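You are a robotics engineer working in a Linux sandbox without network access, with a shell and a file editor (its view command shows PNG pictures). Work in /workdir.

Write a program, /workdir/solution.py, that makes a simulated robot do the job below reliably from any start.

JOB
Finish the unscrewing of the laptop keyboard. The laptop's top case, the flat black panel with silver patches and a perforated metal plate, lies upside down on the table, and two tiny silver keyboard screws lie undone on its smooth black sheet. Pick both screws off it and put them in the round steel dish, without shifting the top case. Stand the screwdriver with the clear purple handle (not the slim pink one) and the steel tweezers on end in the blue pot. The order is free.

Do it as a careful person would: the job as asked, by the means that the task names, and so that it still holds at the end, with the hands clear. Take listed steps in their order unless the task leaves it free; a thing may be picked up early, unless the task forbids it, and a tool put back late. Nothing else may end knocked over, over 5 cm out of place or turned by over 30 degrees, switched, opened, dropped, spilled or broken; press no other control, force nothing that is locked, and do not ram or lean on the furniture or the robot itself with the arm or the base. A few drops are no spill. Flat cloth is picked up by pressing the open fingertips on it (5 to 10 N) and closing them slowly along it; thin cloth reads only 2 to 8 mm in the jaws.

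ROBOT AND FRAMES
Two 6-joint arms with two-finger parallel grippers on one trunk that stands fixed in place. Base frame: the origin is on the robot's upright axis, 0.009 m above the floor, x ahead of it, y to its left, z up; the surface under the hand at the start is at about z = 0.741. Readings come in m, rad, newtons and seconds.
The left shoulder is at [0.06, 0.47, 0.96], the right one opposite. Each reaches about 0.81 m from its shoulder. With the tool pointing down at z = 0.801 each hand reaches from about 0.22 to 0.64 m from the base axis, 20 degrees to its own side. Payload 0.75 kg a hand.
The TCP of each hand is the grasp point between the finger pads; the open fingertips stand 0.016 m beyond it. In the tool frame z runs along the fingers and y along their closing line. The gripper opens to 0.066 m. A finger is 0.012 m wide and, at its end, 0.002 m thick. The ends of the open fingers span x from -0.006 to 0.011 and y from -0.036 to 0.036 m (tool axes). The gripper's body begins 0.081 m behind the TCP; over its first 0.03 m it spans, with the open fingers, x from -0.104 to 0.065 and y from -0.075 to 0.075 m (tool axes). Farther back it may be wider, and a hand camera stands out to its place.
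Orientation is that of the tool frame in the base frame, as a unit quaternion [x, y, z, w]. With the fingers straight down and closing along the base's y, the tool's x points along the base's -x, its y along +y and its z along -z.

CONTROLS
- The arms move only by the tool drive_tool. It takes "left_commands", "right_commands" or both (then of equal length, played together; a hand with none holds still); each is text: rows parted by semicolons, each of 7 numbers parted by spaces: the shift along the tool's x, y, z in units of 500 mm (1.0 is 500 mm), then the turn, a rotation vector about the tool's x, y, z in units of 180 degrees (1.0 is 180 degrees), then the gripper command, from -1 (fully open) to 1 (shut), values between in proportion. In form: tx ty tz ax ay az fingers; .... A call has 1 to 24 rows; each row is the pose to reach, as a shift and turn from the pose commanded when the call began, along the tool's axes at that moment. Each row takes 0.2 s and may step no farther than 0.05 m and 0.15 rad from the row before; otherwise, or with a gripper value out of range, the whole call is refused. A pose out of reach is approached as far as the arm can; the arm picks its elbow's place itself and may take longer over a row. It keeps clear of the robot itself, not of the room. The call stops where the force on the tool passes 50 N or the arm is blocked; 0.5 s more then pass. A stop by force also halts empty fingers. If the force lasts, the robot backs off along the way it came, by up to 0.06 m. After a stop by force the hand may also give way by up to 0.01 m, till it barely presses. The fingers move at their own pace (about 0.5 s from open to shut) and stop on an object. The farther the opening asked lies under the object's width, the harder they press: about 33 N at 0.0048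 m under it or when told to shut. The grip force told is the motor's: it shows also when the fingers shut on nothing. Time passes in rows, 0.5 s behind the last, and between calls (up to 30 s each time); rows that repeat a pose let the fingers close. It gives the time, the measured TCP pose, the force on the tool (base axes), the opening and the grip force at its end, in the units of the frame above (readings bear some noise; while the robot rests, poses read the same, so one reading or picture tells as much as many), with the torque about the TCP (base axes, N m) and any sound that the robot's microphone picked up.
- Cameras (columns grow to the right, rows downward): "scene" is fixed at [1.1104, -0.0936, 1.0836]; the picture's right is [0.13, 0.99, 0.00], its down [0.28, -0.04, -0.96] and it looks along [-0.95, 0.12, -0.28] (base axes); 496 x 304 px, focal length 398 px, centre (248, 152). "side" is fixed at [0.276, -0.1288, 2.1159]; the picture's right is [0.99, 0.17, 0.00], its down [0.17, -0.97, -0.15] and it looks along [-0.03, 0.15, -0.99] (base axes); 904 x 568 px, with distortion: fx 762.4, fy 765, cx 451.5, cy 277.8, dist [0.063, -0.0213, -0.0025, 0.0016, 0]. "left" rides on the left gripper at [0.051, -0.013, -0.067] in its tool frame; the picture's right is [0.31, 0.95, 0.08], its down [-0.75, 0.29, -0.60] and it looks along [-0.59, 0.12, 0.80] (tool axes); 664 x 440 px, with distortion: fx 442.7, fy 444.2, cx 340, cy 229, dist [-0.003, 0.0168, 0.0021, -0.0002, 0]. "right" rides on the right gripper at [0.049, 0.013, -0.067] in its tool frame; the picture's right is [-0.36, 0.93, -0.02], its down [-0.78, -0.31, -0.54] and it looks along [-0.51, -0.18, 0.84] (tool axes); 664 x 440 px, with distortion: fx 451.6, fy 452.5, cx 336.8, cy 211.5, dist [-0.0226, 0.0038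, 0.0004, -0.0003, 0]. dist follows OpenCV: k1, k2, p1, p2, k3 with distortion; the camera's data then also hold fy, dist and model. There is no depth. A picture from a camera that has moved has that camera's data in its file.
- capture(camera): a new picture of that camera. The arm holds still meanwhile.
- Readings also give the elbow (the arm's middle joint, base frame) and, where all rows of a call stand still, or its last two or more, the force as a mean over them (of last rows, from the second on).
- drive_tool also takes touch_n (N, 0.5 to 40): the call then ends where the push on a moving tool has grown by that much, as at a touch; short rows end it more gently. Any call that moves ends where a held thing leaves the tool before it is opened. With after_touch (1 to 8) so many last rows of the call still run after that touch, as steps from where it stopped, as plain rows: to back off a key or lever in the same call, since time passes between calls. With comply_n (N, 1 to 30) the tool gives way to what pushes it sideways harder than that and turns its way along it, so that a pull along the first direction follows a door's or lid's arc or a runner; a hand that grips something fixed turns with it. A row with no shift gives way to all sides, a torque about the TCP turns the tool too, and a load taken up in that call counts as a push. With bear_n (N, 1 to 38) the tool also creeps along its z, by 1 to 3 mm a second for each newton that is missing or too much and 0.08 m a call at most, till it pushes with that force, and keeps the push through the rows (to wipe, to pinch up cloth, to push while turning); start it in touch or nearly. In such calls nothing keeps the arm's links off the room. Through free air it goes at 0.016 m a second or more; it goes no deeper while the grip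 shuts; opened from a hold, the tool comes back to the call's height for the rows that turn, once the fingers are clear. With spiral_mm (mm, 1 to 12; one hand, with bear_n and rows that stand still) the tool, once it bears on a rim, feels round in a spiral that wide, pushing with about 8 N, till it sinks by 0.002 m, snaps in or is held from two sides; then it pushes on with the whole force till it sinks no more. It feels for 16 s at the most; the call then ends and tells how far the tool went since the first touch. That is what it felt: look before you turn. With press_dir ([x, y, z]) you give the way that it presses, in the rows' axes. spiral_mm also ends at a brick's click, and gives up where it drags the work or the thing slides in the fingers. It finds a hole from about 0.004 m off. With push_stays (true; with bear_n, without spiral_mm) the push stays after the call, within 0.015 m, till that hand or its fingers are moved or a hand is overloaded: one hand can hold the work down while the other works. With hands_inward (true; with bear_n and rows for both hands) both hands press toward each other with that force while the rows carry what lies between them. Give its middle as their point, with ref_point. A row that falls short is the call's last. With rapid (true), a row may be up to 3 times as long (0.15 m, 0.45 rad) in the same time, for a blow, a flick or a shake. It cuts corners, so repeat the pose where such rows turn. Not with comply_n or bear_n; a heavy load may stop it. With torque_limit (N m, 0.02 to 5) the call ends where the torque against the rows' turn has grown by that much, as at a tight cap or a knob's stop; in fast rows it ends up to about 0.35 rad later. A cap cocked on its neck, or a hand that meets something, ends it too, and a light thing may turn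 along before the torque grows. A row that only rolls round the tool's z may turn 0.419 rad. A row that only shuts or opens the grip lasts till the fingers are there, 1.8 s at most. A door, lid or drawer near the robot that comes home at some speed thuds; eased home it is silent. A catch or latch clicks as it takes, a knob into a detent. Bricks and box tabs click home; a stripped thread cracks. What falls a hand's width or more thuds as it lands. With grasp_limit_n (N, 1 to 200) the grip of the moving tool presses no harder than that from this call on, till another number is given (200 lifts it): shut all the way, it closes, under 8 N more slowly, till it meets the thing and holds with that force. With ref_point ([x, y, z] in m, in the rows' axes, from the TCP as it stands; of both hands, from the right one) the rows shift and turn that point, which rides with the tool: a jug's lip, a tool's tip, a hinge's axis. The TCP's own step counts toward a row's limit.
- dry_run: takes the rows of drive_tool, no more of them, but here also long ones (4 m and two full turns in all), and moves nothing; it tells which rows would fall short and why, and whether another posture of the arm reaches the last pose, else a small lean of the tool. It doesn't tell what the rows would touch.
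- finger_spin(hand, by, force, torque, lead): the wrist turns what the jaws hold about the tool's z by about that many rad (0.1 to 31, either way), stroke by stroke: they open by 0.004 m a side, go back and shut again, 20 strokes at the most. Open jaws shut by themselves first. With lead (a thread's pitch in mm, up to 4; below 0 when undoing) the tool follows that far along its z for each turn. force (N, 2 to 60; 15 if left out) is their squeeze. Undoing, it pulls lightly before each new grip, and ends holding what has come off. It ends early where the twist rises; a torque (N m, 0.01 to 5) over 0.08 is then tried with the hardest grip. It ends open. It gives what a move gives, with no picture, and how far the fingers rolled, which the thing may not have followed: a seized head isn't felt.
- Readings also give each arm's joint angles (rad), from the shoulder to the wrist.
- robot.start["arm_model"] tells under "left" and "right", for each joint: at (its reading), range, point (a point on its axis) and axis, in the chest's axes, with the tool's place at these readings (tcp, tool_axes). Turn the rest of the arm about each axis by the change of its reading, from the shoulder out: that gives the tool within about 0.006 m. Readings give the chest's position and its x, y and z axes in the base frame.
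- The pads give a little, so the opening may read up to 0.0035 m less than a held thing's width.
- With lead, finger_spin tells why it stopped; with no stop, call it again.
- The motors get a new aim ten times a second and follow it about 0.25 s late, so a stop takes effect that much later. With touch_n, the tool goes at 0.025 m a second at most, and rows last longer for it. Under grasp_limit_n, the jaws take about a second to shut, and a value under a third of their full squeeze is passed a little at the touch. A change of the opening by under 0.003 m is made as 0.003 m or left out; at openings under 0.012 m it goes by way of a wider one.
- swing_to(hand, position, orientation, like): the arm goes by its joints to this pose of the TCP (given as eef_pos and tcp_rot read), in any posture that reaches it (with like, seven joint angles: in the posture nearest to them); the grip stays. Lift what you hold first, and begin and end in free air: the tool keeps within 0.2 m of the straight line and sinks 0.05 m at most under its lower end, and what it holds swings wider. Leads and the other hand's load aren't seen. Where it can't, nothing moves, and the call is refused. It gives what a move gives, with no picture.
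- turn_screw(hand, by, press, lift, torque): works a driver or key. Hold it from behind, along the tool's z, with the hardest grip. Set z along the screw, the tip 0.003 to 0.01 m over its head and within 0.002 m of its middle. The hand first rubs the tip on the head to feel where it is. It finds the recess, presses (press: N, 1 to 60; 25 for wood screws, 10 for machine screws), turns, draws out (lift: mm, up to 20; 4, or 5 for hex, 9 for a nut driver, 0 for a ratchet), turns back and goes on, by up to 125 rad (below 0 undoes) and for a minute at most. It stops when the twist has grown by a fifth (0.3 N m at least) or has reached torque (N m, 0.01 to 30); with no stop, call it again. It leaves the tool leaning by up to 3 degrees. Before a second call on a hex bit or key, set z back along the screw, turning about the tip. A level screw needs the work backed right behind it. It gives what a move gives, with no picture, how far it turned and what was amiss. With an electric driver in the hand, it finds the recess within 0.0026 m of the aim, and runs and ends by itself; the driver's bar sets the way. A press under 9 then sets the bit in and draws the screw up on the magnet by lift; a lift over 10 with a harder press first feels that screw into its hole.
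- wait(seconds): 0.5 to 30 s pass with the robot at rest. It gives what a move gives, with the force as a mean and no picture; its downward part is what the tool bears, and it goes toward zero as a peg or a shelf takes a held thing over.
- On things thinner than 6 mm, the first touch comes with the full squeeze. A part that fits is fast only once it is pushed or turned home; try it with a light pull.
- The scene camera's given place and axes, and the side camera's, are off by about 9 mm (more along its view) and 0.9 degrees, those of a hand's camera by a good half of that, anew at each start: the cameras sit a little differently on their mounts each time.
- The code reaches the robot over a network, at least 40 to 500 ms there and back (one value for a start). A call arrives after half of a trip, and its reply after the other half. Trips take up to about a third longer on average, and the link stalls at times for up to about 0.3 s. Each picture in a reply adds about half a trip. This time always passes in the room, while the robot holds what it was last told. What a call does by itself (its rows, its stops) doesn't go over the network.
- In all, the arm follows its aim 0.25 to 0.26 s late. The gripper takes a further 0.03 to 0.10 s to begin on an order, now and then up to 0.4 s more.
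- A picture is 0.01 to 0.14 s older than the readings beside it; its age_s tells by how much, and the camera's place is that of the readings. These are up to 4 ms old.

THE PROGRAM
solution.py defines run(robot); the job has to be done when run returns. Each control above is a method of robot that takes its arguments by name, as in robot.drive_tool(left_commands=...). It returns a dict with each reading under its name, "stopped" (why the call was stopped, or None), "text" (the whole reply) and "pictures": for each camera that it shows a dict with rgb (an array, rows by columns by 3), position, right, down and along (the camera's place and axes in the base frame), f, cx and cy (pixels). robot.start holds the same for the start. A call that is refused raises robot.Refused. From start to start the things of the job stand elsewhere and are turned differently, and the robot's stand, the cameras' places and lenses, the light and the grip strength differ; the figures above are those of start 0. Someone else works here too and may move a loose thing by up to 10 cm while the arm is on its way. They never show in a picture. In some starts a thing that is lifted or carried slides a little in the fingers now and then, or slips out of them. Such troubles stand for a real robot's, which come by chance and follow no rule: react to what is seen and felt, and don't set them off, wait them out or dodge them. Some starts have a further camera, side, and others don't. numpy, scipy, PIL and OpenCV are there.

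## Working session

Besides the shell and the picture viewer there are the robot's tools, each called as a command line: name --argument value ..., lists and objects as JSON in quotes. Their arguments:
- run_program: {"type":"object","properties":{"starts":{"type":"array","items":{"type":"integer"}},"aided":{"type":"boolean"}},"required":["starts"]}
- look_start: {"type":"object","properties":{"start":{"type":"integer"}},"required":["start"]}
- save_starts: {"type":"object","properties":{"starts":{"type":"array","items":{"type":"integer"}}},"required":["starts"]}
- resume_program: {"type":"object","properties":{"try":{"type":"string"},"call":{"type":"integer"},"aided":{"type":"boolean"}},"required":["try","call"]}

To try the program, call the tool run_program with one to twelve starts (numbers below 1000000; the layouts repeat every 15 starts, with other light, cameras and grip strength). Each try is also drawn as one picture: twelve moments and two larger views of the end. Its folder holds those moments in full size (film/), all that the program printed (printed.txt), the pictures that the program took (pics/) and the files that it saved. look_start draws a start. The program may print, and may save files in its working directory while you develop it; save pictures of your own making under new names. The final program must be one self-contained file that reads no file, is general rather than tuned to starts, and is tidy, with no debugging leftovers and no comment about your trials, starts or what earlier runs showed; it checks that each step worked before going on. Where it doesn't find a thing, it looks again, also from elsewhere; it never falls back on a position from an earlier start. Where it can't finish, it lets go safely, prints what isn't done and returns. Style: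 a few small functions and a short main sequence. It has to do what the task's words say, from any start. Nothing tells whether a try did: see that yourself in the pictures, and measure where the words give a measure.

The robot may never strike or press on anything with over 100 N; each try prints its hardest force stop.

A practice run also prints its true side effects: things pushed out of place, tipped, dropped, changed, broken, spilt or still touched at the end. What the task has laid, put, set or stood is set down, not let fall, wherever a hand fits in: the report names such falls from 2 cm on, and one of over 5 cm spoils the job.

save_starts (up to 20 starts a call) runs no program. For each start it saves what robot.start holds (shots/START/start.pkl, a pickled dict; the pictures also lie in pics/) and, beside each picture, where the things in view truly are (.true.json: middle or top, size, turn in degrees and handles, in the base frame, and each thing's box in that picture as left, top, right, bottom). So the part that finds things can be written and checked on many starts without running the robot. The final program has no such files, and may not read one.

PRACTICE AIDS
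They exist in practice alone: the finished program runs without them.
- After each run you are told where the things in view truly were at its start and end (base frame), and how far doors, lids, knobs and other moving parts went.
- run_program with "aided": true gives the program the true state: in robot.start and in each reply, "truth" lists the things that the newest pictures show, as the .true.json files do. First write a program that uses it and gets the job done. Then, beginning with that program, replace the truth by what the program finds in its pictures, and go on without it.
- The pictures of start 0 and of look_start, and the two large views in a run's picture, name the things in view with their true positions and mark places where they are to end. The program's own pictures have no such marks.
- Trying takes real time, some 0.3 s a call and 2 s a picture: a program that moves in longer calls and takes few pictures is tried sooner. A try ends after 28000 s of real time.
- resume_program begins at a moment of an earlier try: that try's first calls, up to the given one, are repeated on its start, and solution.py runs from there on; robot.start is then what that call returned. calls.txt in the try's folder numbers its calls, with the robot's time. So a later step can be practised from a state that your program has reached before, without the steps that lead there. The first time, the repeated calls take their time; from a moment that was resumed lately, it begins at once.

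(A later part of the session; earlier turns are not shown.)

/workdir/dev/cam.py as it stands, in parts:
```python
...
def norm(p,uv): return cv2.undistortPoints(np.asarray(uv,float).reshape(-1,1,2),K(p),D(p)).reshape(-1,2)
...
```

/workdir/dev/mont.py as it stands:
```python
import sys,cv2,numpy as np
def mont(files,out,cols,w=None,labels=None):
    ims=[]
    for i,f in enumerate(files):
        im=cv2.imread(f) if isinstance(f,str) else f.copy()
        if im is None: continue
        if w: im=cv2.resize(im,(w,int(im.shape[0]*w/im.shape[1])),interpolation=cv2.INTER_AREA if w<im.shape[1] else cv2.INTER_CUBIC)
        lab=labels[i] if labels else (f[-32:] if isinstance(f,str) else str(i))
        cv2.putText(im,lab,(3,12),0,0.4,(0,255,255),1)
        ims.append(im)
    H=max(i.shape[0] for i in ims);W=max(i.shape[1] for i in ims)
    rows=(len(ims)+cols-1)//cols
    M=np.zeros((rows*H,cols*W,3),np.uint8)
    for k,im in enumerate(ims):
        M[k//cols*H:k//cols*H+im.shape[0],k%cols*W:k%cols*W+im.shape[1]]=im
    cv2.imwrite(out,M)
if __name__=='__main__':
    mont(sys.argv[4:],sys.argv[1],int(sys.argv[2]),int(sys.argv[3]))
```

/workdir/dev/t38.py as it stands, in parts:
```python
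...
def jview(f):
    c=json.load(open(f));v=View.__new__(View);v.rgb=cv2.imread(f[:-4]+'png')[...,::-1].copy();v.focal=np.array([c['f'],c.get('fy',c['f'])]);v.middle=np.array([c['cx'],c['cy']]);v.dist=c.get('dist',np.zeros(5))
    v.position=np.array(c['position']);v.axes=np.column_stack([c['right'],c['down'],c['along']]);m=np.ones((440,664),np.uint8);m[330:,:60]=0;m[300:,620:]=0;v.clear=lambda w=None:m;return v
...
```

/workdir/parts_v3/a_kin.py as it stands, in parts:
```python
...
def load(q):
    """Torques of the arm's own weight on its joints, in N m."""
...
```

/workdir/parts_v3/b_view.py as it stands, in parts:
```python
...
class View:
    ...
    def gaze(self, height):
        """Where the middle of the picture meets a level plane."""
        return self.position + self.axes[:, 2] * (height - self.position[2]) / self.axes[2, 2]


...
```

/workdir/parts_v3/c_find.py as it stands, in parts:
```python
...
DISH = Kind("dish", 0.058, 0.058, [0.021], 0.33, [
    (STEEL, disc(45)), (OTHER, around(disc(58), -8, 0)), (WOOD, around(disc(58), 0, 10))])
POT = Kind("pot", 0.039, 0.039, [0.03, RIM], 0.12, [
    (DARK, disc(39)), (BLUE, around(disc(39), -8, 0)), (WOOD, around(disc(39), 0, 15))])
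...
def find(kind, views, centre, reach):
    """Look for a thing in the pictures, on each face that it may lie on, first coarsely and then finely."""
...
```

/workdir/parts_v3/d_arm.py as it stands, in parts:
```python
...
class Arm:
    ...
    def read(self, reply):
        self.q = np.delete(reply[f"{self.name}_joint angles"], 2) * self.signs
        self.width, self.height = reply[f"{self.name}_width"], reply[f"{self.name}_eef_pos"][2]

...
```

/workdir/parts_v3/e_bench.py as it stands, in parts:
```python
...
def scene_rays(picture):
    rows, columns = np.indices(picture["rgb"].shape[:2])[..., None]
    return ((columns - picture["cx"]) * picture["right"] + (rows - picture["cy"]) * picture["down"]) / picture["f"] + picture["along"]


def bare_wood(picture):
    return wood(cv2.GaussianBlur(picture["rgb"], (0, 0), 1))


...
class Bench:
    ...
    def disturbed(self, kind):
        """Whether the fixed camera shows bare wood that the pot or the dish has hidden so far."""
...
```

run_program --starts '[210,211,212,213,214,215,216,217]'

```text
start 210: the program ran to its end; ended at 765 s after 437 calls; force stops 0; side effects: none; picture: runs/039_start210/film.png
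truly, at the start (base frame, m): steel screw dish middle [0.303, 0.1, 0.752], turned -54.0 degrees; clear purple screwdriver middle [0.244, 0.242, 0.746], turned -50.0 degrees; blue tool pot middle [0.48, 0.105, 0.784], turned -110.0 degrees; steel tweezers middle [0.521, -0.175, 0.742], turned -3.0 degrees; touchpad ribbon fold middle [0.389, -0.127, 0.751], turned to -0.0 degrees (shut 0.0, open 80.0); keyboard ribbon end middle [0.43, -0.177, 0.762], turned to -0.0 degrees (shut 0.0, open 80.0); keyboard ribbon fold middle [0.415, -0.181, 0.757], turned to -1.6 degrees (shut 0.0, open 80.0); old laptop keyboard middle [0.336, -0.203, 0.744], turned -84.0 degrees; touchpad ribbon end middle [0.4, -0.108, 0.756], turned to -0.0 degrees (shut 0.0, open 80.0); keyboard ribbon root middle [0.405, -0.184, 0.752], turned to -1.8 degrees (shut 0.0, open 80.0); laptop top case middle [0.343, -0.201, 0.745], turned -84.0 degrees; touchpad ribbon root middle [0.402, -0.152, 0.749], turned to -0.5 degrees (shut 0.0, open 80.0); silver foil tape middle [0.371, -0.22, 0.747], turned to -0.0 degrees (shut 0.0, open 150.0); tweezer leaf middle [0.516, -0.175, 0.746], turned to -0.0 degrees (shut 0.0, open 3.0); right laptop speaker middle [0.579, 0.163, 0.748], turned -91.0 degrees; left laptop speaker middle [0.588, 0.283, 0.748], turned -91.0 degrees
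truly, at the end (base frame, m): steel screw dish middle [0.295, 0.099, 0.752], turned -57.0 degrees; clear purple screwdriver middle [0.476, 0.097, 0.798], turned 91.0 degrees; blue tool pot middle [0.48, 0.105, 0.784], turned -110.0 degrees; steel tweezers middle [0.488, 0.109, 0.795], turned -100.0 degrees
truly, parts that move: touchpad ribbon fold turns from 0 (shut) to 80 (open) degrees: -0 at the start, -0.4 to -0 on the way, -0.4 at the end; keyboard ribbon end turns from 0 (shut) to 80 (open) degrees: -0 at the start, -0.2 to -0 on the way, -0.2 at the end; keyboard ribbon fold turns from 0 (shut) to 80 (open) degrees: -1.6 at the start, -2.3 to -1.6 on the way, -2.3 at the end; touchpad ribbon end turns from 0 (shut) to 80 (open) degrees: -0 at the start, -0.1 to -0 on the way, -0.1 at the end; keyboard ribbon root turns from 0 (shut) to 80 (open) degrees: -1.8 at the start, -2.4 to -1.8 on the way, -2.4 at the end; touchpad ribbon root turns from 0 (shut) to 80 (open) degrees: -0.5 at the start, -1 to -0.5 on the way, -1 at the end; silver foil tape turns from 0 (shut) to 150 (open) degrees: -0 at the start, -0 to -0 on the way, -0 at the end; tweezer leaf turns from 0 (shut) to 3 (open) degrees: -0 at the start, -0 to 0.2 on the way, -0 at the end
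tweezers into the pot: stopped in row 7 (right hand): the held thing left the tool; the commanded pose is now the measured one
tweezers into the pot: stopped in row 7 (right hand): the held thing left the tool; the commanded pose is now the measured one
screwdriver into the pot: the tool has been moved
Done.

start 211: the program ran to its end; ended at 500 s after 325 calls; force stops 0; side effects: none; picture: runs/039_start211/film.png
truly, at the start (base frame, m): keyboard screw middle [0.288, -0.095, 0.754], turned -69.0 degrees; steel screw dish middle [0.272, 0.087, 0.759], turned 16.0 degrees; keyboard screw middle [0.28, -0.16, 0.754], turned 64.0 degrees; clear purple screwdriver middle [0.416, 0.321, 0.752], turned -19.0 degrees; blue tool pot middle [0.465, 0.079, 0.79], turned 78.0 degrees; steel tweezers middle [0.617, -0.159, 0.748], turned 14.0 degrees; touchpad ribbon end middle [0.416, -0.103, 0.762], turned to -0.0 degrees (shut 0.0, open 80.0); touchpad ribbon fold middle [0.403, -0.121, 0.758], turned to -0.0 degrees (shut 0.0, open 80.0); touchpad ribbon root middle [0.413, -0.147, 0.755], turned to -0.5 degrees (shut 0.0, open 80.0); keyboard ribbon end middle [0.438, -0.175, 0.769], turned to -0.0 degrees (shut 0.0, open 80.0); keyboard ribbon fold middle [0.423, -0.178, 0.763], turned to -1.6 degrees (shut 0.0, open 80.0); old laptop keyboard middle [0.342, -0.19, 0.75], turned -90.0 degrees; keyboard ribbon root middle [0.412, -0.18, 0.759], turned to -1.8 degrees (shut 0.0, open 80.0); laptop top case middle [0.349, -0.189, 0.751], turned -90.0 degrees; silver foil tape middle [0.374, -0.211, 0.753], turned to -0.0 degrees (shut 0.0, open 150.0); tweezer leaf middle [0.612, -0.16, 0.752], turned to -0.0 degrees (shut 0.0, open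 3.0)
truly, at the end (base frame, m): steel screw dish middle [0.272, 0.085, 0.759], turned 16.0 degrees; keyboard screw middle [0.27, 0.071, 0.753], turned 66.0 degrees; clear purple screwdriver middle [0.467, 0.069, 0.805], turned 142.0 degrees; blue tool pot middle [0.465, 0.079, 0.79], turned 78.0 degrees; steel tweezers middle [0.478, 0.076, 0.801], turned -132.0 degrees
truly, parts that move: touchpad ribbon end turns from 0 (shut) to 80 (open) degrees: -0 at the start, -0.1 to -0 on the way, -0.1 at the end; touchpad ribbon fold turns from 0 (shut) to 80 (open) degrees: -0 at the start, -0.4 to -0 on the way, -0.4 at the end; touchpad ribbon root turns from 0 (shut) to 80 (open) degrees: -0.5 at the start, -1 to -0.5 on the way, -1 at the end; keyboard ribbon end turns from 0 (shut) to 80 (open) degrees: -0 at the start, -0.2 to -0 on the way, -0.2 at the end; keyboard ribbon fold turns from 0 (shut) to 80 (open) degrees: -1.6 at the start, -2.3 to -1.6 on the way, -2.3 at the end; keyboard ribbon root turns from 0 (shut) to 80 (open) degrees: -1.8 at the start, -2.4 to -1.8 on the way, -2.4 at the end; silver foil tape turns from 0 (shut) to 150 (open) degrees: -0 at the start, -0 to -0 on the way, -0 at the end; tweezer leaf turns from 0 (shut) to 3 (open) degrees: -0 at the start, -0 to 0.1 on the way, -0 at the end
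Done.

start 212: the program ran to its end; ended at 457 s after 341 calls; force stops 0; side effects: none; picture: runs/039_start212/film.png
truly, at the start (base frame, m): steel screw dish middle [0.364, 0.03, 0.755], turned -113.0 degrees; clear purple screwdriver middle [0.387, 0.295, 0.749], turned 56.0 degrees; blue tool pot middle [0.428, 0.16, 0.786], turned 129.0 degrees; steel tweezers middle [0.523, -0.023, 0.744], turned -5.0 degrees; touchpad ribbon end middle [0.408, -0.135, 0.759], turned to -0.0 degrees (shut 0.0, open 80.0); touchpad ribbon fold middle [0.394, -0.152, 0.754], turned to -0.0 degrees (shut 0.0, open 80.0); touchpad ribbon root middle [0.402, -0.179, 0.752], turned to -0.5 degrees (shut 0.0, open 80.0); keyboard ribbon end middle [0.426, -0.209, 0.765], turned to -0.0 degrees (shut 0.0, open 80.0); keyboard ribbon fold middle [0.411, -0.211, 0.76], turned to -1.6 degrees (shut 0.0, open 80.0); keyboard ribbon root middle [0.4, -0.212, 0.755], turned to -1.8 degrees (shut 0.0, open 80.0); old laptop keyboard middle [0.329, -0.218, 0.747], turned -93.0 degrees; laptop top case middle [0.336, -0.218, 0.748], turned -93.0 degrees; silver foil tape middle [0.361, -0.241, 0.75], turned to -0.0 degrees (shut 0.0, open 150.0); tweezer leaf middle [0.518, -0.022, 0.749], turned to -0.0 degrees (shut 0.0, open 3.0); right laptop speaker middle [0.6, 0.194, 0.75], turned -143.0 degrees; hard drive middle [0.619, 0.126, 0.75], turned -143.0 degrees
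truly, at the end (base frame, m): steel screw dish middle [0.363, 0.026, 0.755], turned -113.0 degrees; clear purple screwdriver middle [0.431, 0.15, 0.801], turned 145.0 degrees; blue tool pot middle [0.428, 0.16, 0.786], turned 129.0 degrees; steel tweezers middle [0.432, 0.164, 0.797], turned -125.0 degrees
truly, parts that move: touchpad ribbon end turns from 0 (shut) to 80 (open) degrees: -0 at the start, -0.1 to -0 on the way, -0.1 at the end; touchpad ribbon fold turns from 0 (shut) to 80 (open) degrees: -0 at the start, -0.4 to -0 on the way, -0.4 at the end; touchpad ribbon root turns from 0 (shut) to 80 (open) degrees: -0.5 at the start, -0.9 to -0.5 on the way, -0.9 at the end; keyboard ribbon end turns from 0 (shut) to 80 (open) degrees: -0 at the start, -0.2 to -0 on the way, -0.2 at the end; keyboard ribbon fold turns from 0 (shut) to 80 (open) degrees: -1.6 at the start, -2.2 to -1.6 on the way, -2.2 at the end; keyboard ribbon root turns from 0 (shut) to 80 (open) degrees: -1.8 at the start, -2.4 to -1.8 on the way, -2.4 at the end; silver foil tape turns from 0 (shut) to 150 (open) degrees: -0 at the start, -0 to -0 on the way, -0 at the end; tweezer leaf turns from 0 (shut) to 3 (open) degrees: -0 at the start, -0 to 0.1 on the way, -0 at the end
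Done.

start 213: the program ran to its end; ended at 398 s after 297 calls; force stops 0; side effects: none; picture: runs/039_start213/film.png
truly, at the start (base frame, m): steel screw dish middle [0.26, -0.882, 0.771], turned -68.0 degrees; clear purple screwdriver middle [0.393, -0.708, 0.765], turned 106.0 degrees; blue tool pot middle [0.426, -0.911, 0.802], turned 160.0 degrees; steel tweezers middle [0.196, -1.054, 0.76], turned -41.0 degrees; old laptop keyboard middle [0.007, -0.803, 0.763], turned -174.0 degrees; touchpad ribbon fold middle [0.082, -0.856, 0.77], turned to -0.0 degrees (shut 0.0, open 80.0); touchpad ribbon end middle [0.101, -0.867, 0.775], turned to -0.0 degrees (shut 0.0, open 80.0); laptop top case middle [0.009, -0.809, 0.764], turned -174.0 degrees; keyboard ribbon fold middle [0.027, -0.882, 0.776], turned to -1.6 degrees (shut 0.0, open 80.0); keyboard ribbon end middle [0.031, -0.896, 0.781], turned to -0.0 degrees (shut 0.0, open 80.0); touchpad ribbon root middle [0.057, -0.868, 0.768], turned to -0.5 degrees (shut 0.0, open 80.0); keyboard ribbon root middle [0.024, -0.871, 0.771], turned to -1.8 degrees (shut 0.0, open 80.0); silver foil tape middle [-0.011, -0.837, 0.766], turned to -0.0 degrees (shut 0.0, open 150.0)
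truly, at the end (base frame, m): steel screw dish middle [0.26, -0.882, 0.771], turned -68.0 degrees; clear purple screwdriver middle [0.442, -0.908, 0.819], turned 131.0 degrees; blue tool pot middle [0.426, -0.911, 0.802], turned 160.0 degrees; steel tweezers middle [0.433, -0.914, 0.816], turned 135.0 degrees
truly, parts that move: touchpad ribbon fold turns from 0 (shut) to 80 (open) degrees: -0 at the start, -0.4 to -0 on the way, -0.4 at the end; touchpad ribbon end turns from 0 (shut) to 80 (open) degrees: -0 at the start, -0.1 to -0 on the way, -0.1 at the end; keyboard ribbon fold turns from 0 (shut) to 80 (open) degrees: -1.6 at the start, -2.1 to -1.6 on the way, -2.1 at the end; keyboard ribbon end turns from 0 (shut) to 80 (open) degrees: -0 at the start, -0.2 to -0 on the way, -0.2 at the end; touchpad ribbon root turns from 0 (shut) to 80 (open) degrees: -0.5 at the start, -0.9 to -0.5 on the way, -0.9 at the end; keyboard ribbon root turns from 0 (shut) to 80 (open) degrees: -1.8 at the start, -2.3 to -1.8 on the way, -2.3 at the end; silver foil tape turns from 0 (shut) to 150 (open) degrees: -0 at the start, -0 to -0 on the way, -0 at the end; tweezer leaf turns from 0 (shut) to 3 (open) degrees: -0 at the start, -0 to 0.5 on the way, -0 at the end
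Done.

start 214: the program ran to its end; ended at 488 s after 375 calls; force stops 0; side effects: none; picture: runs/039_start214/film.png
truly, at the start (base frame, m): steel screw dish middle [0.266, 0.066, 0.766], turned 175.0 degrees; clear purple screwdriver middle [0.374, 0.363, 0.76], turned 61.0 degrees; blue tool pot middle [0.48, 0.212, 0.797], turned -105.0 degrees; steel tweezers middle [0.523, -0.124, 0.755], turned 26.0 degrees; keyboard ribbon end middle [0.412, -0.151, 0.776], turned to -0.0 degrees (shut 0.0, open 80.0); keyboard ribbon fold middle [0.397, -0.154, 0.771], turned to -1.6 degrees (shut 0.0, open 80.0); keyboard ribbon root middle [0.387, -0.156, 0.766], turned to -1.8 degrees (shut 0.0, open 80.0); touchpad ribbon fold middle [0.376, -0.097, 0.765], turned to -0.0 degrees (shut 0.0, open 80.0); touchpad ribbon root middle [0.387, -0.123, 0.763], turned to -0.5 degrees (shut 0.0, open 80.0); touchpad ribbon end middle [0.389, -0.079, 0.77], turned to -0.0 degrees (shut 0.0, open 80.0); silver foil tape middle [0.349, -0.188, 0.761], turned to -0.0 degrees (shut 0.0, open 150.0); laptop top case middle [0.324, -0.166, 0.759], turned -89.0 degrees; old laptop keyboard middle [0.316, -0.167, 0.758], turned -89.0 degrees; tweezer leaf middle [0.518, -0.126, 0.76], turned to -0.0 degrees (shut 0.0, open 3.0); left laptop speaker middle [0.571, 0.256, 0.761], turned -71.0 degrees; right laptop speaker middle [0.603, 0.141, 0.761], turned -71.0 degrees
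truly, at the end (base frame, m): steel screw dish middle [0.266, 0.064, 0.766], turned 175.0 degrees; clear purple screwdriver middle [0.479, 0.223, 0.812], turned -40.0 degrees; blue tool pot middle [0.48, 0.213, 0.797], turned -105.0 degrees; steel tweezers middle [0.474, 0.208, 0.811], turned 59.0 degrees; tweezer leaf middle [0.471, 0.202, 0.812], turned to -0.0 degrees (shut 0.0, open 3.0)
truly, parts that move: keyboard ribbon end turns from 0 (shut) to 80 (open) degrees: -0 at the start, -0.2 to -0 on the way, -0.2 at the end; keyboard ribbon fold turns from 0 (shut) to 80 (open) degrees: -1.6 at the start, -2.1 to -1.6 on the way, -2.1 at the end; keyboard ribbon root turns from 0 (shut) to 80 (open) degrees: -1.8 at the start, -2.3 to -1.8 on the way, -2.3 at the end; touchpad ribbon fold turns from 0 (shut) to 80 (open) degrees: -0 at the start, -0.3 to -0 on the way, -0.3 at the end; touchpad ribbon root turns from 0 (shut) to 80 (open) degrees: -0.5 at the start, -0.9 to -0.5 on the way, -0.9 at the end; touchpad ribbon end turns from 0 (shut) to 80 (open) degrees: -0 at the start, -0.1 to -0 on the way, -0.1 at the end; silver foil tape turns from 0 (shut) to 150 (open) degrees: -0 at the start, -0 to -0 on the way, -0 at the end; tweezer leaf turns from 0 (shut) to 3 (open) degrees: -0 at the start, -0 to 0.1 on the way, -0 at the end
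Done.

start 215: the program ran to its end; ended at 580 s after 406 calls; force stops 0; side effects: none; picture: runs/039_start215/film.png
truly, at the start (base frame, m): steel screw dish middle [0.269, 0.144, 0.756], turned 170.0 degrees; clear purple screwdriver middle [0.287, 0.361, 0.75], turned 59.0 degrees; blue tool pot middle [0.466, 0.137, 0.787], turned 172.0 degrees; steel tweezers middle [0.536, 0.001, 0.745], turned 25.0 degrees; touchpad ribbon end middle [0.409, -0.024, 0.76], turned to -0.0 degrees (shut 0.0, open 80.0); touchpad ribbon fold middle [0.397, -0.043, 0.755], turned to -0.0 degrees (shut 0.0, open 80.0); keyboard ribbon end middle [0.437, -0.095, 0.766], turned to -0.0 degrees (shut 0.0, open 80.0); touchpad ribbon root middle [0.41, -0.069, 0.753], turned to -0.5 degrees (shut 0.0, open 80.0); keyboard ribbon fold middle [0.422, -0.098, 0.761], turned to -1.6 degrees (shut 0.0, open 80.0); keyboard ribbon root middle [0.412, -0.101, 0.756], turned to -1.8 degrees (shut 0.0, open 80.0); laptop top case middle [0.35, -0.116, 0.749], turned -85.0 degrees; old laptop keyboard middle [0.343, -0.117, 0.748], turned -85.0 degrees; silver foil tape middle [0.377, -0.136, 0.751], turned to -0.0 degrees (shut 0.0, open 150.0); tweezer leaf middle [0.531, -0.001, 0.75], turned to -0.0 degrees (shut 0.0, open 3.0); yellow-capped precision screwdriver middle [0.681, 0.043, 0.75], turned 7.0 degrees; right laptop speaker middle [0.554, 0.283, 0.751], turned -97.0 degrees
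truly, at the end (base frame, m): steel screw dish middle [0.269, 0.141, 0.756], turned 170.0 degrees; clear purple screwdriver middle [0.472, 0.132, 0.802], turned 148.0 degrees; blue tool pot middle [0.466, 0.137, 0.787], turned 172.0 degrees; steel tweezers middle [0.451, 0.12, 0.81], turned 58.0 degrees
truly, parts that move: touchpad ribbon end turns from 0 (shut) to 80 (open) degrees: -0 at the start, -0.1 to -0 on the way, -0.1 at the end; touchpad ribbon fold turns from 0 (shut) to 80 (open) degrees: -0 at the start, -0.8 to -0 on the way, -0.8 at the end; keyboard ribbon end turns from 0 (shut) to 80 (open) degrees: -0 at the start, -0.4 to -0 on the way, -0.4 at the end; touchpad ribbon root turns from 0 (shut) to 80 (open) degrees: -0.5 at the start, -1.4 to -0.5 on the way, -1.4 at the end; keyboard ribbon fold turns from 0 (shut) to 80 (open) degrees: -1.6 at the start, -3 to -1.6 on the way, -3 at the end; keyboard ribbon root turns from 0 (shut) to 80 (open) degrees: -1.8 at the start, -3.2 to -1.8 on the way, -3.2 at the end; silver foil tape turns from 0 (shut) to 150 (open) degrees: -0 at the start, -0 to -0 on the way, -0 at the end; tweezer leaf turns from 0 (shut) to 3 (open) degrees: -0 at the start, -0 to 0.1 on the way, -0 at the end
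first screw into the dish: the dish seems to have been moved
tweezers into the pot: the tool has been moved
Done.

start 216: the program ran to its end; ended at 453 s after 308 calls; force stops 0; side effects: none; picture: runs/039_start216/film.png
truly, at the start (base frame, m): steel screw dish middle [0.469, -0.595, 0.769], turned -99.0 degrees; clear purple screwdriver middle [0.726, -0.579, 0.763], turned -21.0 degrees; blue tool pot middle [0.511, -0.768, 0.801], turned 94.0 degrees; steel tweezers middle [0.356, -0.941, 0.759], turned -108.0 degrees
truly, at the end (base frame, m): steel screw dish middle [0.469, -0.597, 0.769], turned -99.0 degrees; clear purple screwdriver middle [0.509, -0.756, 0.816], turned -34.0 degrees; blue tool pot middle [0.511, -0.767, 0.801], turned 94.0 degrees; steel tweezers middle [0.513, -0.773, 0.811], turned 139.0 degrees
truly, parts that move: touchpad ribbon end turns from 0 (shut) to 80 (open) degrees: -0 at the start, -0 to -0 on the way, -0 at the end; touchpad ribbon fold turns from 0 (shut) to 80 (open) degrees: -0 at the start, -0.3 to -0 on the way, -0.3 at the end; touchpad ribbon root turns from 0 (shut) to 80 (open) degrees: -0.5 at the start, -0.8 to -0.5 on the way, -0.8 at the end; silver foil tape turns from 0 (shut) to 150 (open) degrees: -0 at the start, -0 to -0 on the way, -0 at the end; keyboard ribbon root turns from 0 (shut) to 80 (open) degrees: -1.8 at the start, -2.2 to -1.8 on the way, -2.2 at the end; keyboard ribbon fold turns from 0 (shut) to 80 (open) degrees: -1.6 at the start, -2.1 to -1.6 on the way, -2.1 at the end; keyboard ribbon end turns from 0 (shut) to 80 (open) degrees: -0 at the start, -0.2 to -0 on the way, -0.2 at the end; tweezer leaf turns from 0 (shut) to 3 (open) degrees: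 -0 at the start, -0 to 0.6 on the way, -0 at the end
Done.

start 217: the program ran to its end; ended at 512 s after 371 calls; force stops 0; side effects: none; picture: runs/039_start217/film.png
truly, at the start (base frame, m): keyboard screw middle [0.275, -0.041, 0.748], turned 128.0 degrees; steel screw dish middle [0.266, 0.159, 0.753], turned -142.0 degrees; keyboard screw middle [0.274, -0.102, 0.748], turned -89.0 degrees; clear purple screwdriver middle [0.321, 0.322, 0.747], turned -30.0 degrees; blue tool pot middle [0.453, 0.174, 0.784], turned -37.0 degrees; steel tweezers middle [0.548, 0.019, 0.742], turned 77.0 degrees; touchpad ribbon end middle [0.404, -0.038, 0.756], turned to -0.0 degrees (shut 0.0, open 80.0); touchpad ribbon fold middle [0.392, -0.056, 0.752], turned to -0.0 degrees (shut 0.0, open 80.0); old laptop keyboard middle [0.336, -0.129, 0.745], turned -87.0 degrees; touchpad ribbon root middle [0.404, -0.082, 0.75], turned to -0.5 degrees (shut 0.0, open 80.0); laptop top case middle [0.343, -0.128, 0.746], turned -87.0 degrees; keyboard ribbon fold middle [0.416, -0.112, 0.758], turned to -1.6 degrees (shut 0.0, open 80.0); keyboard ribbon end middle [0.43, -0.109, 0.763], turned to -0.0 degrees (shut 0.0, open 80.0); keyboard ribbon root middle [0.405, -0.115, 0.753], turned to -1.8 degrees (shut 0.0, open 80.0); silver foil tape middle [0.369, -0.148, 0.748], turned to -0.0 degrees (shut 0.0, open 150.0); tweezer leaf middle [0.547, 0.014, 0.747], turned to -0.0 degrees (shut 0.0, open 3.0)
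truly, at the end (base frame, m): steel screw dish middle [0.267, 0.157, 0.753], turned -142.0 degrees; clear purple screwdriver middle [0.462, 0.172, 0.799], turned 136.0 degrees; blue tool pot middle [0.453, 0.174, 0.784], turned -37.0 degrees; steel tweezers middle [0.452, 0.166, 0.798], turned 52.0 degrees
truly, parts that move: touchpad ribbon end turns from 0 (shut) to 80 (open) degrees: -0 at the start, -0.1 to -0 on the way, -0.1 at the end; touchpad ribbon fold turns from 0 (shut) to 80 (open) degrees: -0 at the start, -0.5 to -0 on the way, -0.5 at the end; touchpad ribbon root turns from 0 (shut) to 80 (open) degrees: -0.5 at the start, -1.1 to -0.5 on the way, -1.1 at the end; keyboard ribbon fold turns from 0 (shut) to 80 (open) degrees: -1.6 at the start, -2.2 to -1.6 on the way, -2.2 at the end; keyboard ribbon end turns from 0 (shut) to 80 (open) degrees: -0 at the start, -0.2 to -0 on the way, -0.2 at the end; keyboard ribbon root turns from 0 (shut) to 80 (open) degrees: -1.8 at the start, -2.4 to -1.8 on the way, -2.4 at the end; silver foil tape turns from 0 (shut) to 150 (open) degrees: -0 at the start, -0 to -0 on the way, -0 at the end; tweezer leaf turns from 0 (shut) to 3 (open) degrees: -0 at the start, -0 to 0.3 on the way, -0 at the end
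Done.
```

```bash
cd /workdir && cmp solution.py final_v4.py && ls runs | tail -9 && cd dev && cat t49.py && python3 t49.py 039
```

```text
038_start188
039_start210
039_start211
039_start212
039_start213
039_start214
039_start215
039_start216
039_start217
"""last pot picture and the dish picture after the last screw was laid"""
from ds import *
import json
exec(open('t38.py').read().split('A=[]')[0].split('import json')[1])
A=[];B=[];la=[];lb=[]
for d in sorted(glob.glob('/workdir/runs/%s*'%sys.argv[1])):
    P=sorted(glob.glob(d+'/pics/*.json'),key=lambda f:int(os.path.basename(f).split('_')[0]));S=['scene' in p for p in P]
    i=max(k for k in range(5,len(P)-1) if S[k] and not S[k-1] and not S[k+1])
    for k,f,o,l in ((POT,P[-1],A,la),(DISH,P[i+1],B,lb)):
        v=jview(f);r=find(k,[v],v.gaze(.75),.1)
        o.append(v.sample(grid(r.centre+Z*(RIM if k is POT else .004),*[.1 if k is POT else .05]*2,.001 if k is POT else .0005),v.rgb)[0][::-1,:,::-1]);l.append(d.split('start')[-1]+' '+os.path.basename(f)[:-5])
mont(A+B,'/workdir/v/m.png',len(A),labels=la+lb)
```

View /workdir/v/m.png

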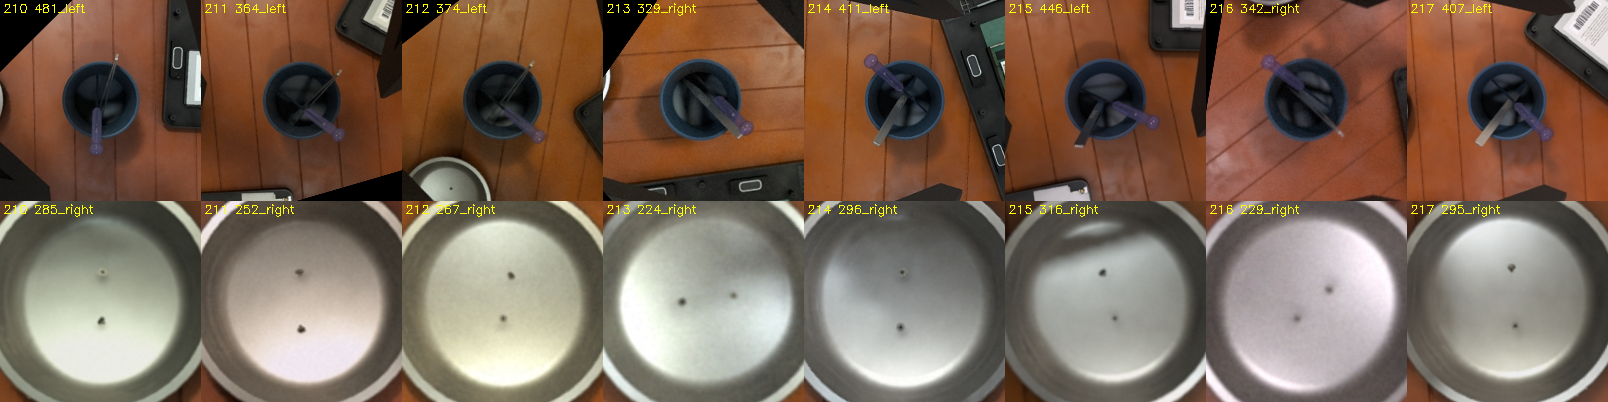

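View /workdir/runs/039_start215/film.png

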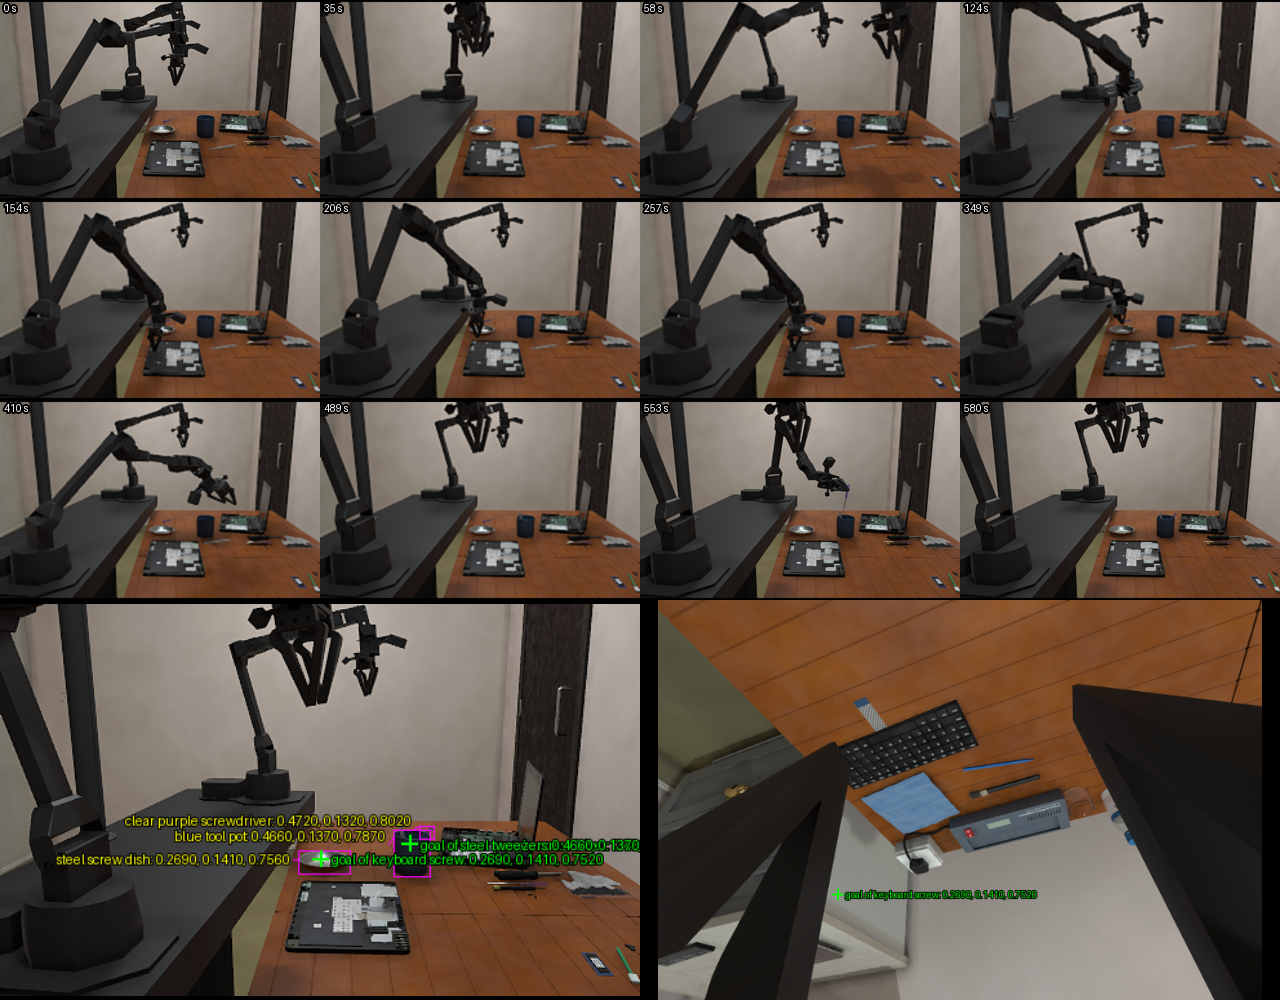

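```bash
cd /workdir && ls runs/039_start215/pics/*.png | sed 's/.*\///' | tr '\n' ' ' && python3 - <<'E'
import cv2,glob,os,numpy as np
d='/workdir/runs/039_start215/pics/'
S=sorted(glob.glob(d+'*scene.png'))
print(S)
ims=[cv2.imread(s) for s in S[:4]]
ims=[cv2.resize(i,None,fx=1.5,fy=1.5,interpolation=cv2.INTER_CUBIC) for i in ims]
for i,s in zip(ims,S): cv2.putText(i,os.path.basename(s),(5,20),0,.6,(0,255,255),1)
cv2.imwrite('/workdir/v/s215.png',np.vstack([np.hstack(ims[:2]),np.hstack(ims[2:4])]))
P=sorted(glob.glob(d+'*.png'))
idx=[k for k in range(1,len(P)) if 'scene' in P[k-1] and 'scene' in P[k-2] and 'scene' not in P[k]]
print([P[k] for k in idx])
ims=[cv2.imread(P[k]) for k in idx[-2:]]
cv2.imwrite('/workdir/v/p215.png',np.hstack(ims))
E
```

```text
000_left.png 000_right.png 000_scene.png 000_side.png 007_left.png 011_left.png 014_left.png 018_left.png 021_left.png 025_left.png 028_left.png 032_left.png 035_left.png 039_left.png 042_left.png 046_left.png 055_right.png 058_right.png 062_right.png 065_right.png 069_right.png 072_right.png 076_right.png 079_right.png 083_right.png 086_right.png 090_right.png 093_right.png 097_right.png 100_right.png 104_right.png 107_right.png 118_right.png 149_scene.png 181_right.png 184_right.png 188_right.png 191_right.png 202_right.png 230_scene.png 251_right.png 254_right.png 258_right.png 261_right.png 264_right.png 271_right.png 298_scene.png 316_right.png 319_right.png 322_right.png 332_right.png 337_right.png 341_right.png 347_right.png 373_scene.png 375_scene.png 377_scene.png 383_right.png 390_left.png 394_left.png 401_left.png 433_scene.png 435_scene.png 437_scene.png 446_left.png ['/workdir/runs/039_start215/pics/000_scene.png', '/workdir/runs/039_start215/pics/149_scene.png', '/workdir/runs/039_start215/pics/230_scene.png',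 '/workdir/runs/039_start215/pics/298_scene.png', '/workdir/runs/039_start215/pics/373_scene.png', '/workdir/runs/039_start215/pics/375_scene.png', '/workdir/runs/039_start215/pics/377_scene.png', '/workdir/runs/039_start215/pics/433_scene.png', '/workdir/runs/039_start215/pics/435_scene.png', '/workdir/runs/039_start215/pics/437_scene.png']
['/workdir/runs/039_start215/pics/383_right.png', '/workdir/runs/039_start215/pics/446_left.png']
```

View /workdir/v/s215.png

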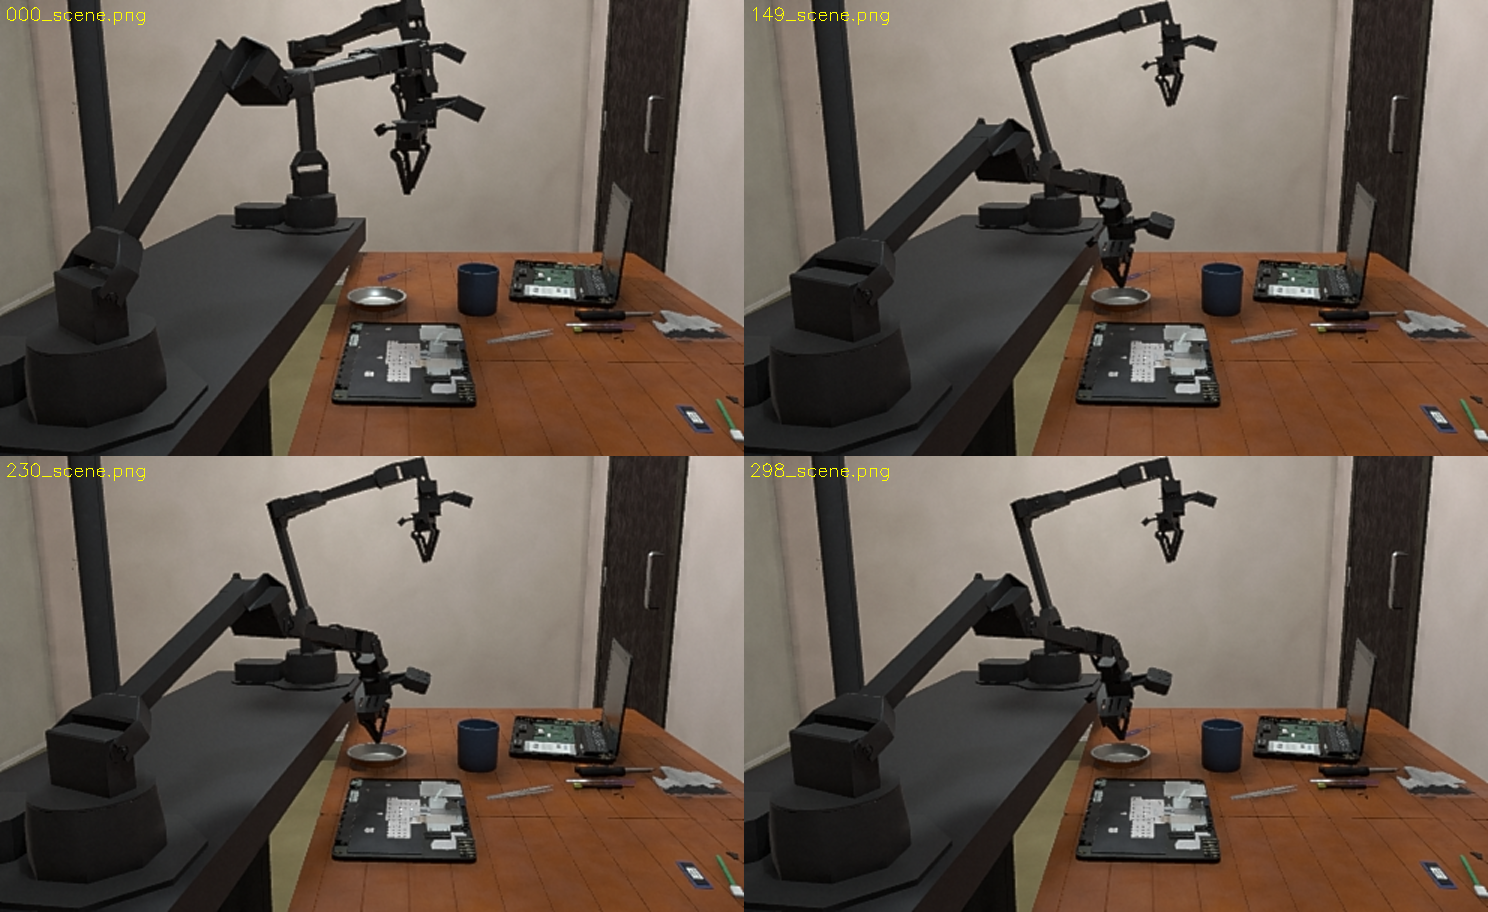

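View /workdir/v/p215.png

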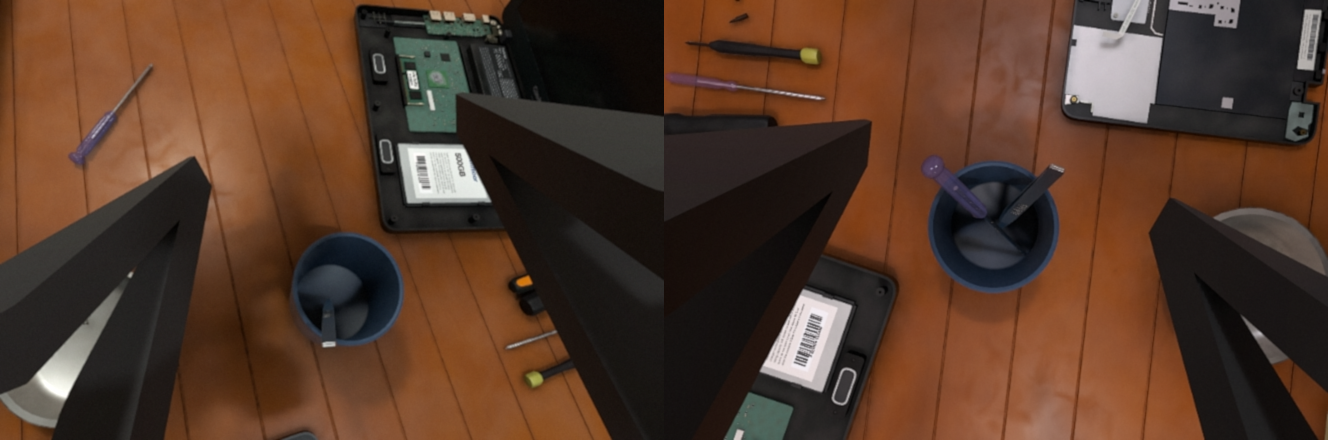

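```bash
cd /workdir/dev && sed -n 1,25p t38.py && cat > t60.py <<'E'
"""share of the disturbed() test in all clean runs, present rule against a rule with a margin"""
from ds import *
import json
from PIL import Image
exec(open('t38.py').read().split('A=[]')[0].split('import json')[1])
def pic(f):
    j=json.load(open(f));p={k:np.array(v) if isinstance(v,list) else v for k,v in j.items()}
    p['rgb']=np.array(Image.open(f[:-5]+'.png').convert('RGB'));return p
def red(p):
    r,g,b=np.moveaxis(cv2.GaussianBlur(p['rgb'],(0,0),1).astype(np.float32)+6,-1,0);return r/g
import pickle
out=[]
for pre in sys.argv[1:]:
  for d in sorted(glob.glob('/workdir/runs/%s*'%pre)):
    P=sorted(glob.glob(d+'/pics/*.json'),key=lambda f:int(os.path.basename(f).split('_')[0]));P=[p for p in P if 'true' not in p];S=['scene' in p for p in P]
    I=[k for k in range(5,len(P)-1) if S[k] and not S[k-1] and not S[k+1]]
    J=[k for k in range(5,len(P)-1) if S[k] and k not in I]
    v=jview(P[-1]);pot=find(POT,[v],v.gaze(.75),.1).centre
    v=jview(P[I[-1]+1]);dish=find(DISH,[v],v.gaze(.75),.1).centre
    out.append((d,pot,dish,[(P[k],k in I) for k in sorted(I+J)]))
pickle.dump(out,open('/tmp/t60.pkl','wb'))
print(len(out))
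E
ls ../runs | sed 's/_start/ /' | awk '{a[$1]=a[$1]" "$2} END{for(k in a) print k a[k]}' | sort | tail -12; cat ../runs/039_start215/pics/149_scene.json; echo; cat ../runs/039_start215/pics/000_scene.json
```

```text
"""end pictures of pot and dish for runs without the wrapper"""
from ds import *
import json
def jview(f):
    c=json.load(open(f));v=View.__new__(View);v.rgb=cv2.imread(f[:-4]+'png')[...,::-1].copy();v.focal=np.array([c['f'],c.get('fy',c['f'])]);v.middle=np.array([c['cx'],c['cy']]);v.dist=c.get('dist',np.zeros(5))
    v.position=np.array(c['position']);v.axes=np.column_stack([c['right'],c['down'],c['along']]);m=np.ones((440,664),np.uint8);m[330:,:60]=0;m[300:,620:]=0;v.clear=lambda w=None:m;return v
A=[];B=[];la=[];lb=[]
for d in sorted(glob.glob('/workdir/runs/%s*'%sys.argv[1])):
    F=sorted(glob.glob(d+'/pics/*_[lr]*t.json'),key=lambda f:-int(os.path.basename(f).split('_')[0]))
    for k,o,l in ((POT,A,la),(DISH,B,lb)):
        for f in F:
            v=jview(f);r=find(k,[v],v.gaze(.75),.25)
            if r.score>(.3 if k is POT else .42) and np.linalg.norm(r.centre-v.position)<.42 and apart(r.centre,v.gaze(.75))<.1: break
        o.append(v.sample(grid(r.centre+Z*(RIM if k is POT else .004),*[.1 if k is POT else .05]*2,.001 if k is POT else .0005),v.rgb)[0][::-1,:,::-1]);l.append(d.split('start')[-1]+' '+os.path.basename(f)[:-5])
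mont(A+B,'/workdir/v/m.png',len(A),labels=la+lb)
028 124 125 126 127 128 129 130 131
029 124 127 132 133 134 138 146 76
030 150 151 152 153 154 155 156 157
031 155
032 155
033 158 159 160 161 162 163 164 165
034 165
035 180 181 182 183 184 185 186 187
036 188 189 190 191 192 193 194 195
037 128 158 187 188
038 128 158 188
039 210 211 212 213 214 215 216 217
{"position": [0.4291, -1.0161, 1.1331], "right": [0.9904, 0.1379, 0.0], "down": [0.0285, -0.2044, -0.9785], "along": [-0.1349, 0.9691, -0.2064], "f": 417.6, "cx": 248.0, "cy": 152.0, "age_s": 0.105}
{"position": [0.4291, -1.0161, 1.1331], "right": [0.9904, 0.1379, 0.0], "down": [0.0285, -0.2044, -0.9785], "along": [-0.1349, 0.9691, -0.2064], "f": 417.6, "cx": 248.0, "cy": 152.0, "age_s": 0.078}
```

```bash
cd /workdir/dev && time python3 t60.py 030 033 035 036 039 && cat > t61.py <<'E'
from ds import *
import json,pickle
from PIL import Image
def pic(f):
    j=json.load(open(f));p={k:np.array(v) if isinstance(v,list) else v for k,v in j.items()}
    p['rgb']=np.array(Image.open(f[:-5]+'.png').convert('RGB'));return p
def red(p):
    r,g,b=np.moveaxis(cv2.GaussianBlur(p['rgb'],(0,0),1).astype(np.float32)+6,-1,0);return r/g
for d,pot,dish,L in pickle.load(open('/tmp/t60.pkl','rb')):
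    p0=pic(d+'/pics/000_scene.json');H=[~bare_wood(p0),red(p0)<1.25];res={True:[],False:[]};n={}
    for f,isd in L:
        p=pic(f);k=DISH if isd else POT;bare=bare_wood(p)
        middle=(dish if isd else pot)*[1,1,0]+Z*(.75+k.heights[-1]/2)-p['position'];rays=scene_rays(p)
        near=np.linalg.norm(np.cross(rays,middle),axis=-1)<k.half_width*np.linalg.norm(rays,axis=-1)
        res[isd].append([(near&h&bare).sum()/max(1,(near&h).sum()) for h in H]);n[isd]=[int((near&h).sum()) for h in H];H=[h&~bare for h in H]
    print(d[-12:],'dish',np.max(res[True],0).round(3),n[True],'pot',np.max(res[False],0).round(3),n[False])
E
python3 t61.py
```

```text
40
030_start150 dish [0.03 0.  ] [1049, 951] pot [0. 0.] [1021, 976]
030_start151 dish [0. 0.] [452, 418] pot [0. 0.] [514, 472]
030_start152 dish [0.01 0.01] [1494, 1406] pot [0. 0.] [1461, 1452]
030_start153 dish [0.01 0.  ] [1088, 1023] pot [0. 0.] [928, 880]
030_start154 dish [0.01 0.  ] [780, 748] pot [0. 0.] [807, 749]
030_start155 dish [0.02 0.  ] [1024, 979] pot [0. 0.] [1053, 1035]
030_start156 dish [0.02 0.01] [877, 842] pot [0. 0.] [627, 594]
030_start157 dish [0.01 0.  ] [941, 916] pot [0. 0.] [1116, 1078]
033_start158 dish [0. 0.] [2027, 1886] pot [0. 0.] [1396, 1323]
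033_start159 dish [0.01 0.01] [1222, 1191] pot [0. 0.] [1650, 1564]
033_start160 dish [0.04 0.  ] [1065, 827] pot [0. 0.] [450, 372]
033_start161 dish [0.04 0.01] [1509, 1426] pot [0.01 0.  ] [697, 565]
033_start162 dish [0.01 0.01] [1222, 1126] pot [0.01 0.  ] [966, 954]
033_start163 dish [0.05 0.  ] [1161, 796] pot [0. 0.] [1042, 976]
033_start164 dish [0.02 0.  ] [1327, 1162] pot [0.01 0.  ] [924, 893]
033_start165 dish [0.05 0.  ] [540, 470] pot [0. 0.] [573, 553]
035_start180 dish [0.03 0.  ] [758, 697] pot [0. 0.] [983, 951]
035_start181 dish [0.01 0.  ] [589, 546] pot [0.01 0.  ] [462, 439]
035_start182 dish [0. 0.] [1711, 1683] pot [0.01 0.  ] [1115, 1089]
035_start183 dish [0. 0.] [1527, 1479] pot [0. 0.] [1071, 1035]
035_start184 dish [0.07 0.  ] [889, 803] pot [0. 0.] [605, 548]
035_start185 dish [0.01 0.01] [1136, 1097] pot [0.01 0.  ] [1003, 982]
035_start186 dish [0.01 0.  ] [651, 630] pot [0. 0.] [698, 646]
035_start187 dish [0.04 0.01] [564, 507] pot [0. 0.] [611, 568]
036_start188 dish [0. 0.] [1901, 1842] pot [0. 0.] [1336, 1280]
036_start189 dish [0.01 0.  ] [1078, 1038] pot [0. 0.] [1716, 1670]
036_start190 dish [0.02 0.  ] [850, 763] pot [0. 0.] [509, 460]
036_start191 dish [0.03 0.01] [862, 713] pot [0. 0.] [912, 883]
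036_start192 dish [0. 0.] [1210, 1160] pot [0.03 0.  ] [883, 847]
036_start193 dish [0.01 0.  ] [1537, 1370] pot [0.01 0.01] [1565, 1549]
036_start194 dish [0.02 0.  ] [1285, 988] pot [0.07 0.  ] [1037, 992]
036_start195 dish [0.03 0.02] [900, 818] pot [0. 0.] [889, 866]
039_start210 dish [0.03 0.  ] [1353, 1289] pot [0.01 0.01] [1370, 1352]
039_start211 dish [0.1 0. ] [878, 781] pot [0. 0.] [905, 883]
039_start212 dish [0.01 0.  ] [1283, 1211] pot [0.03 0.  ] [793, 747]
039_start213 dish [0.01 0.  ] [1050, 991] pot [0.01 0.  ] [704, 680]
039_start214 dish [0.02 0.01] [1035, 1002] pot [0. 0.] [1395, 1368]
039_start215 dish [0.13 0.01] [526, 412] pot [0. 0.] [546, 516]
039_start216 dish [0.02 0.  ] [219, 203] pot [0. 0.] [259, 184]
039_start217 dish [0.01 0.01] [1528, 1466] pot [0. 0.] [1510, 1449]
real	0m12.630s
user	0m9.044s
sys	0m0.859s
```

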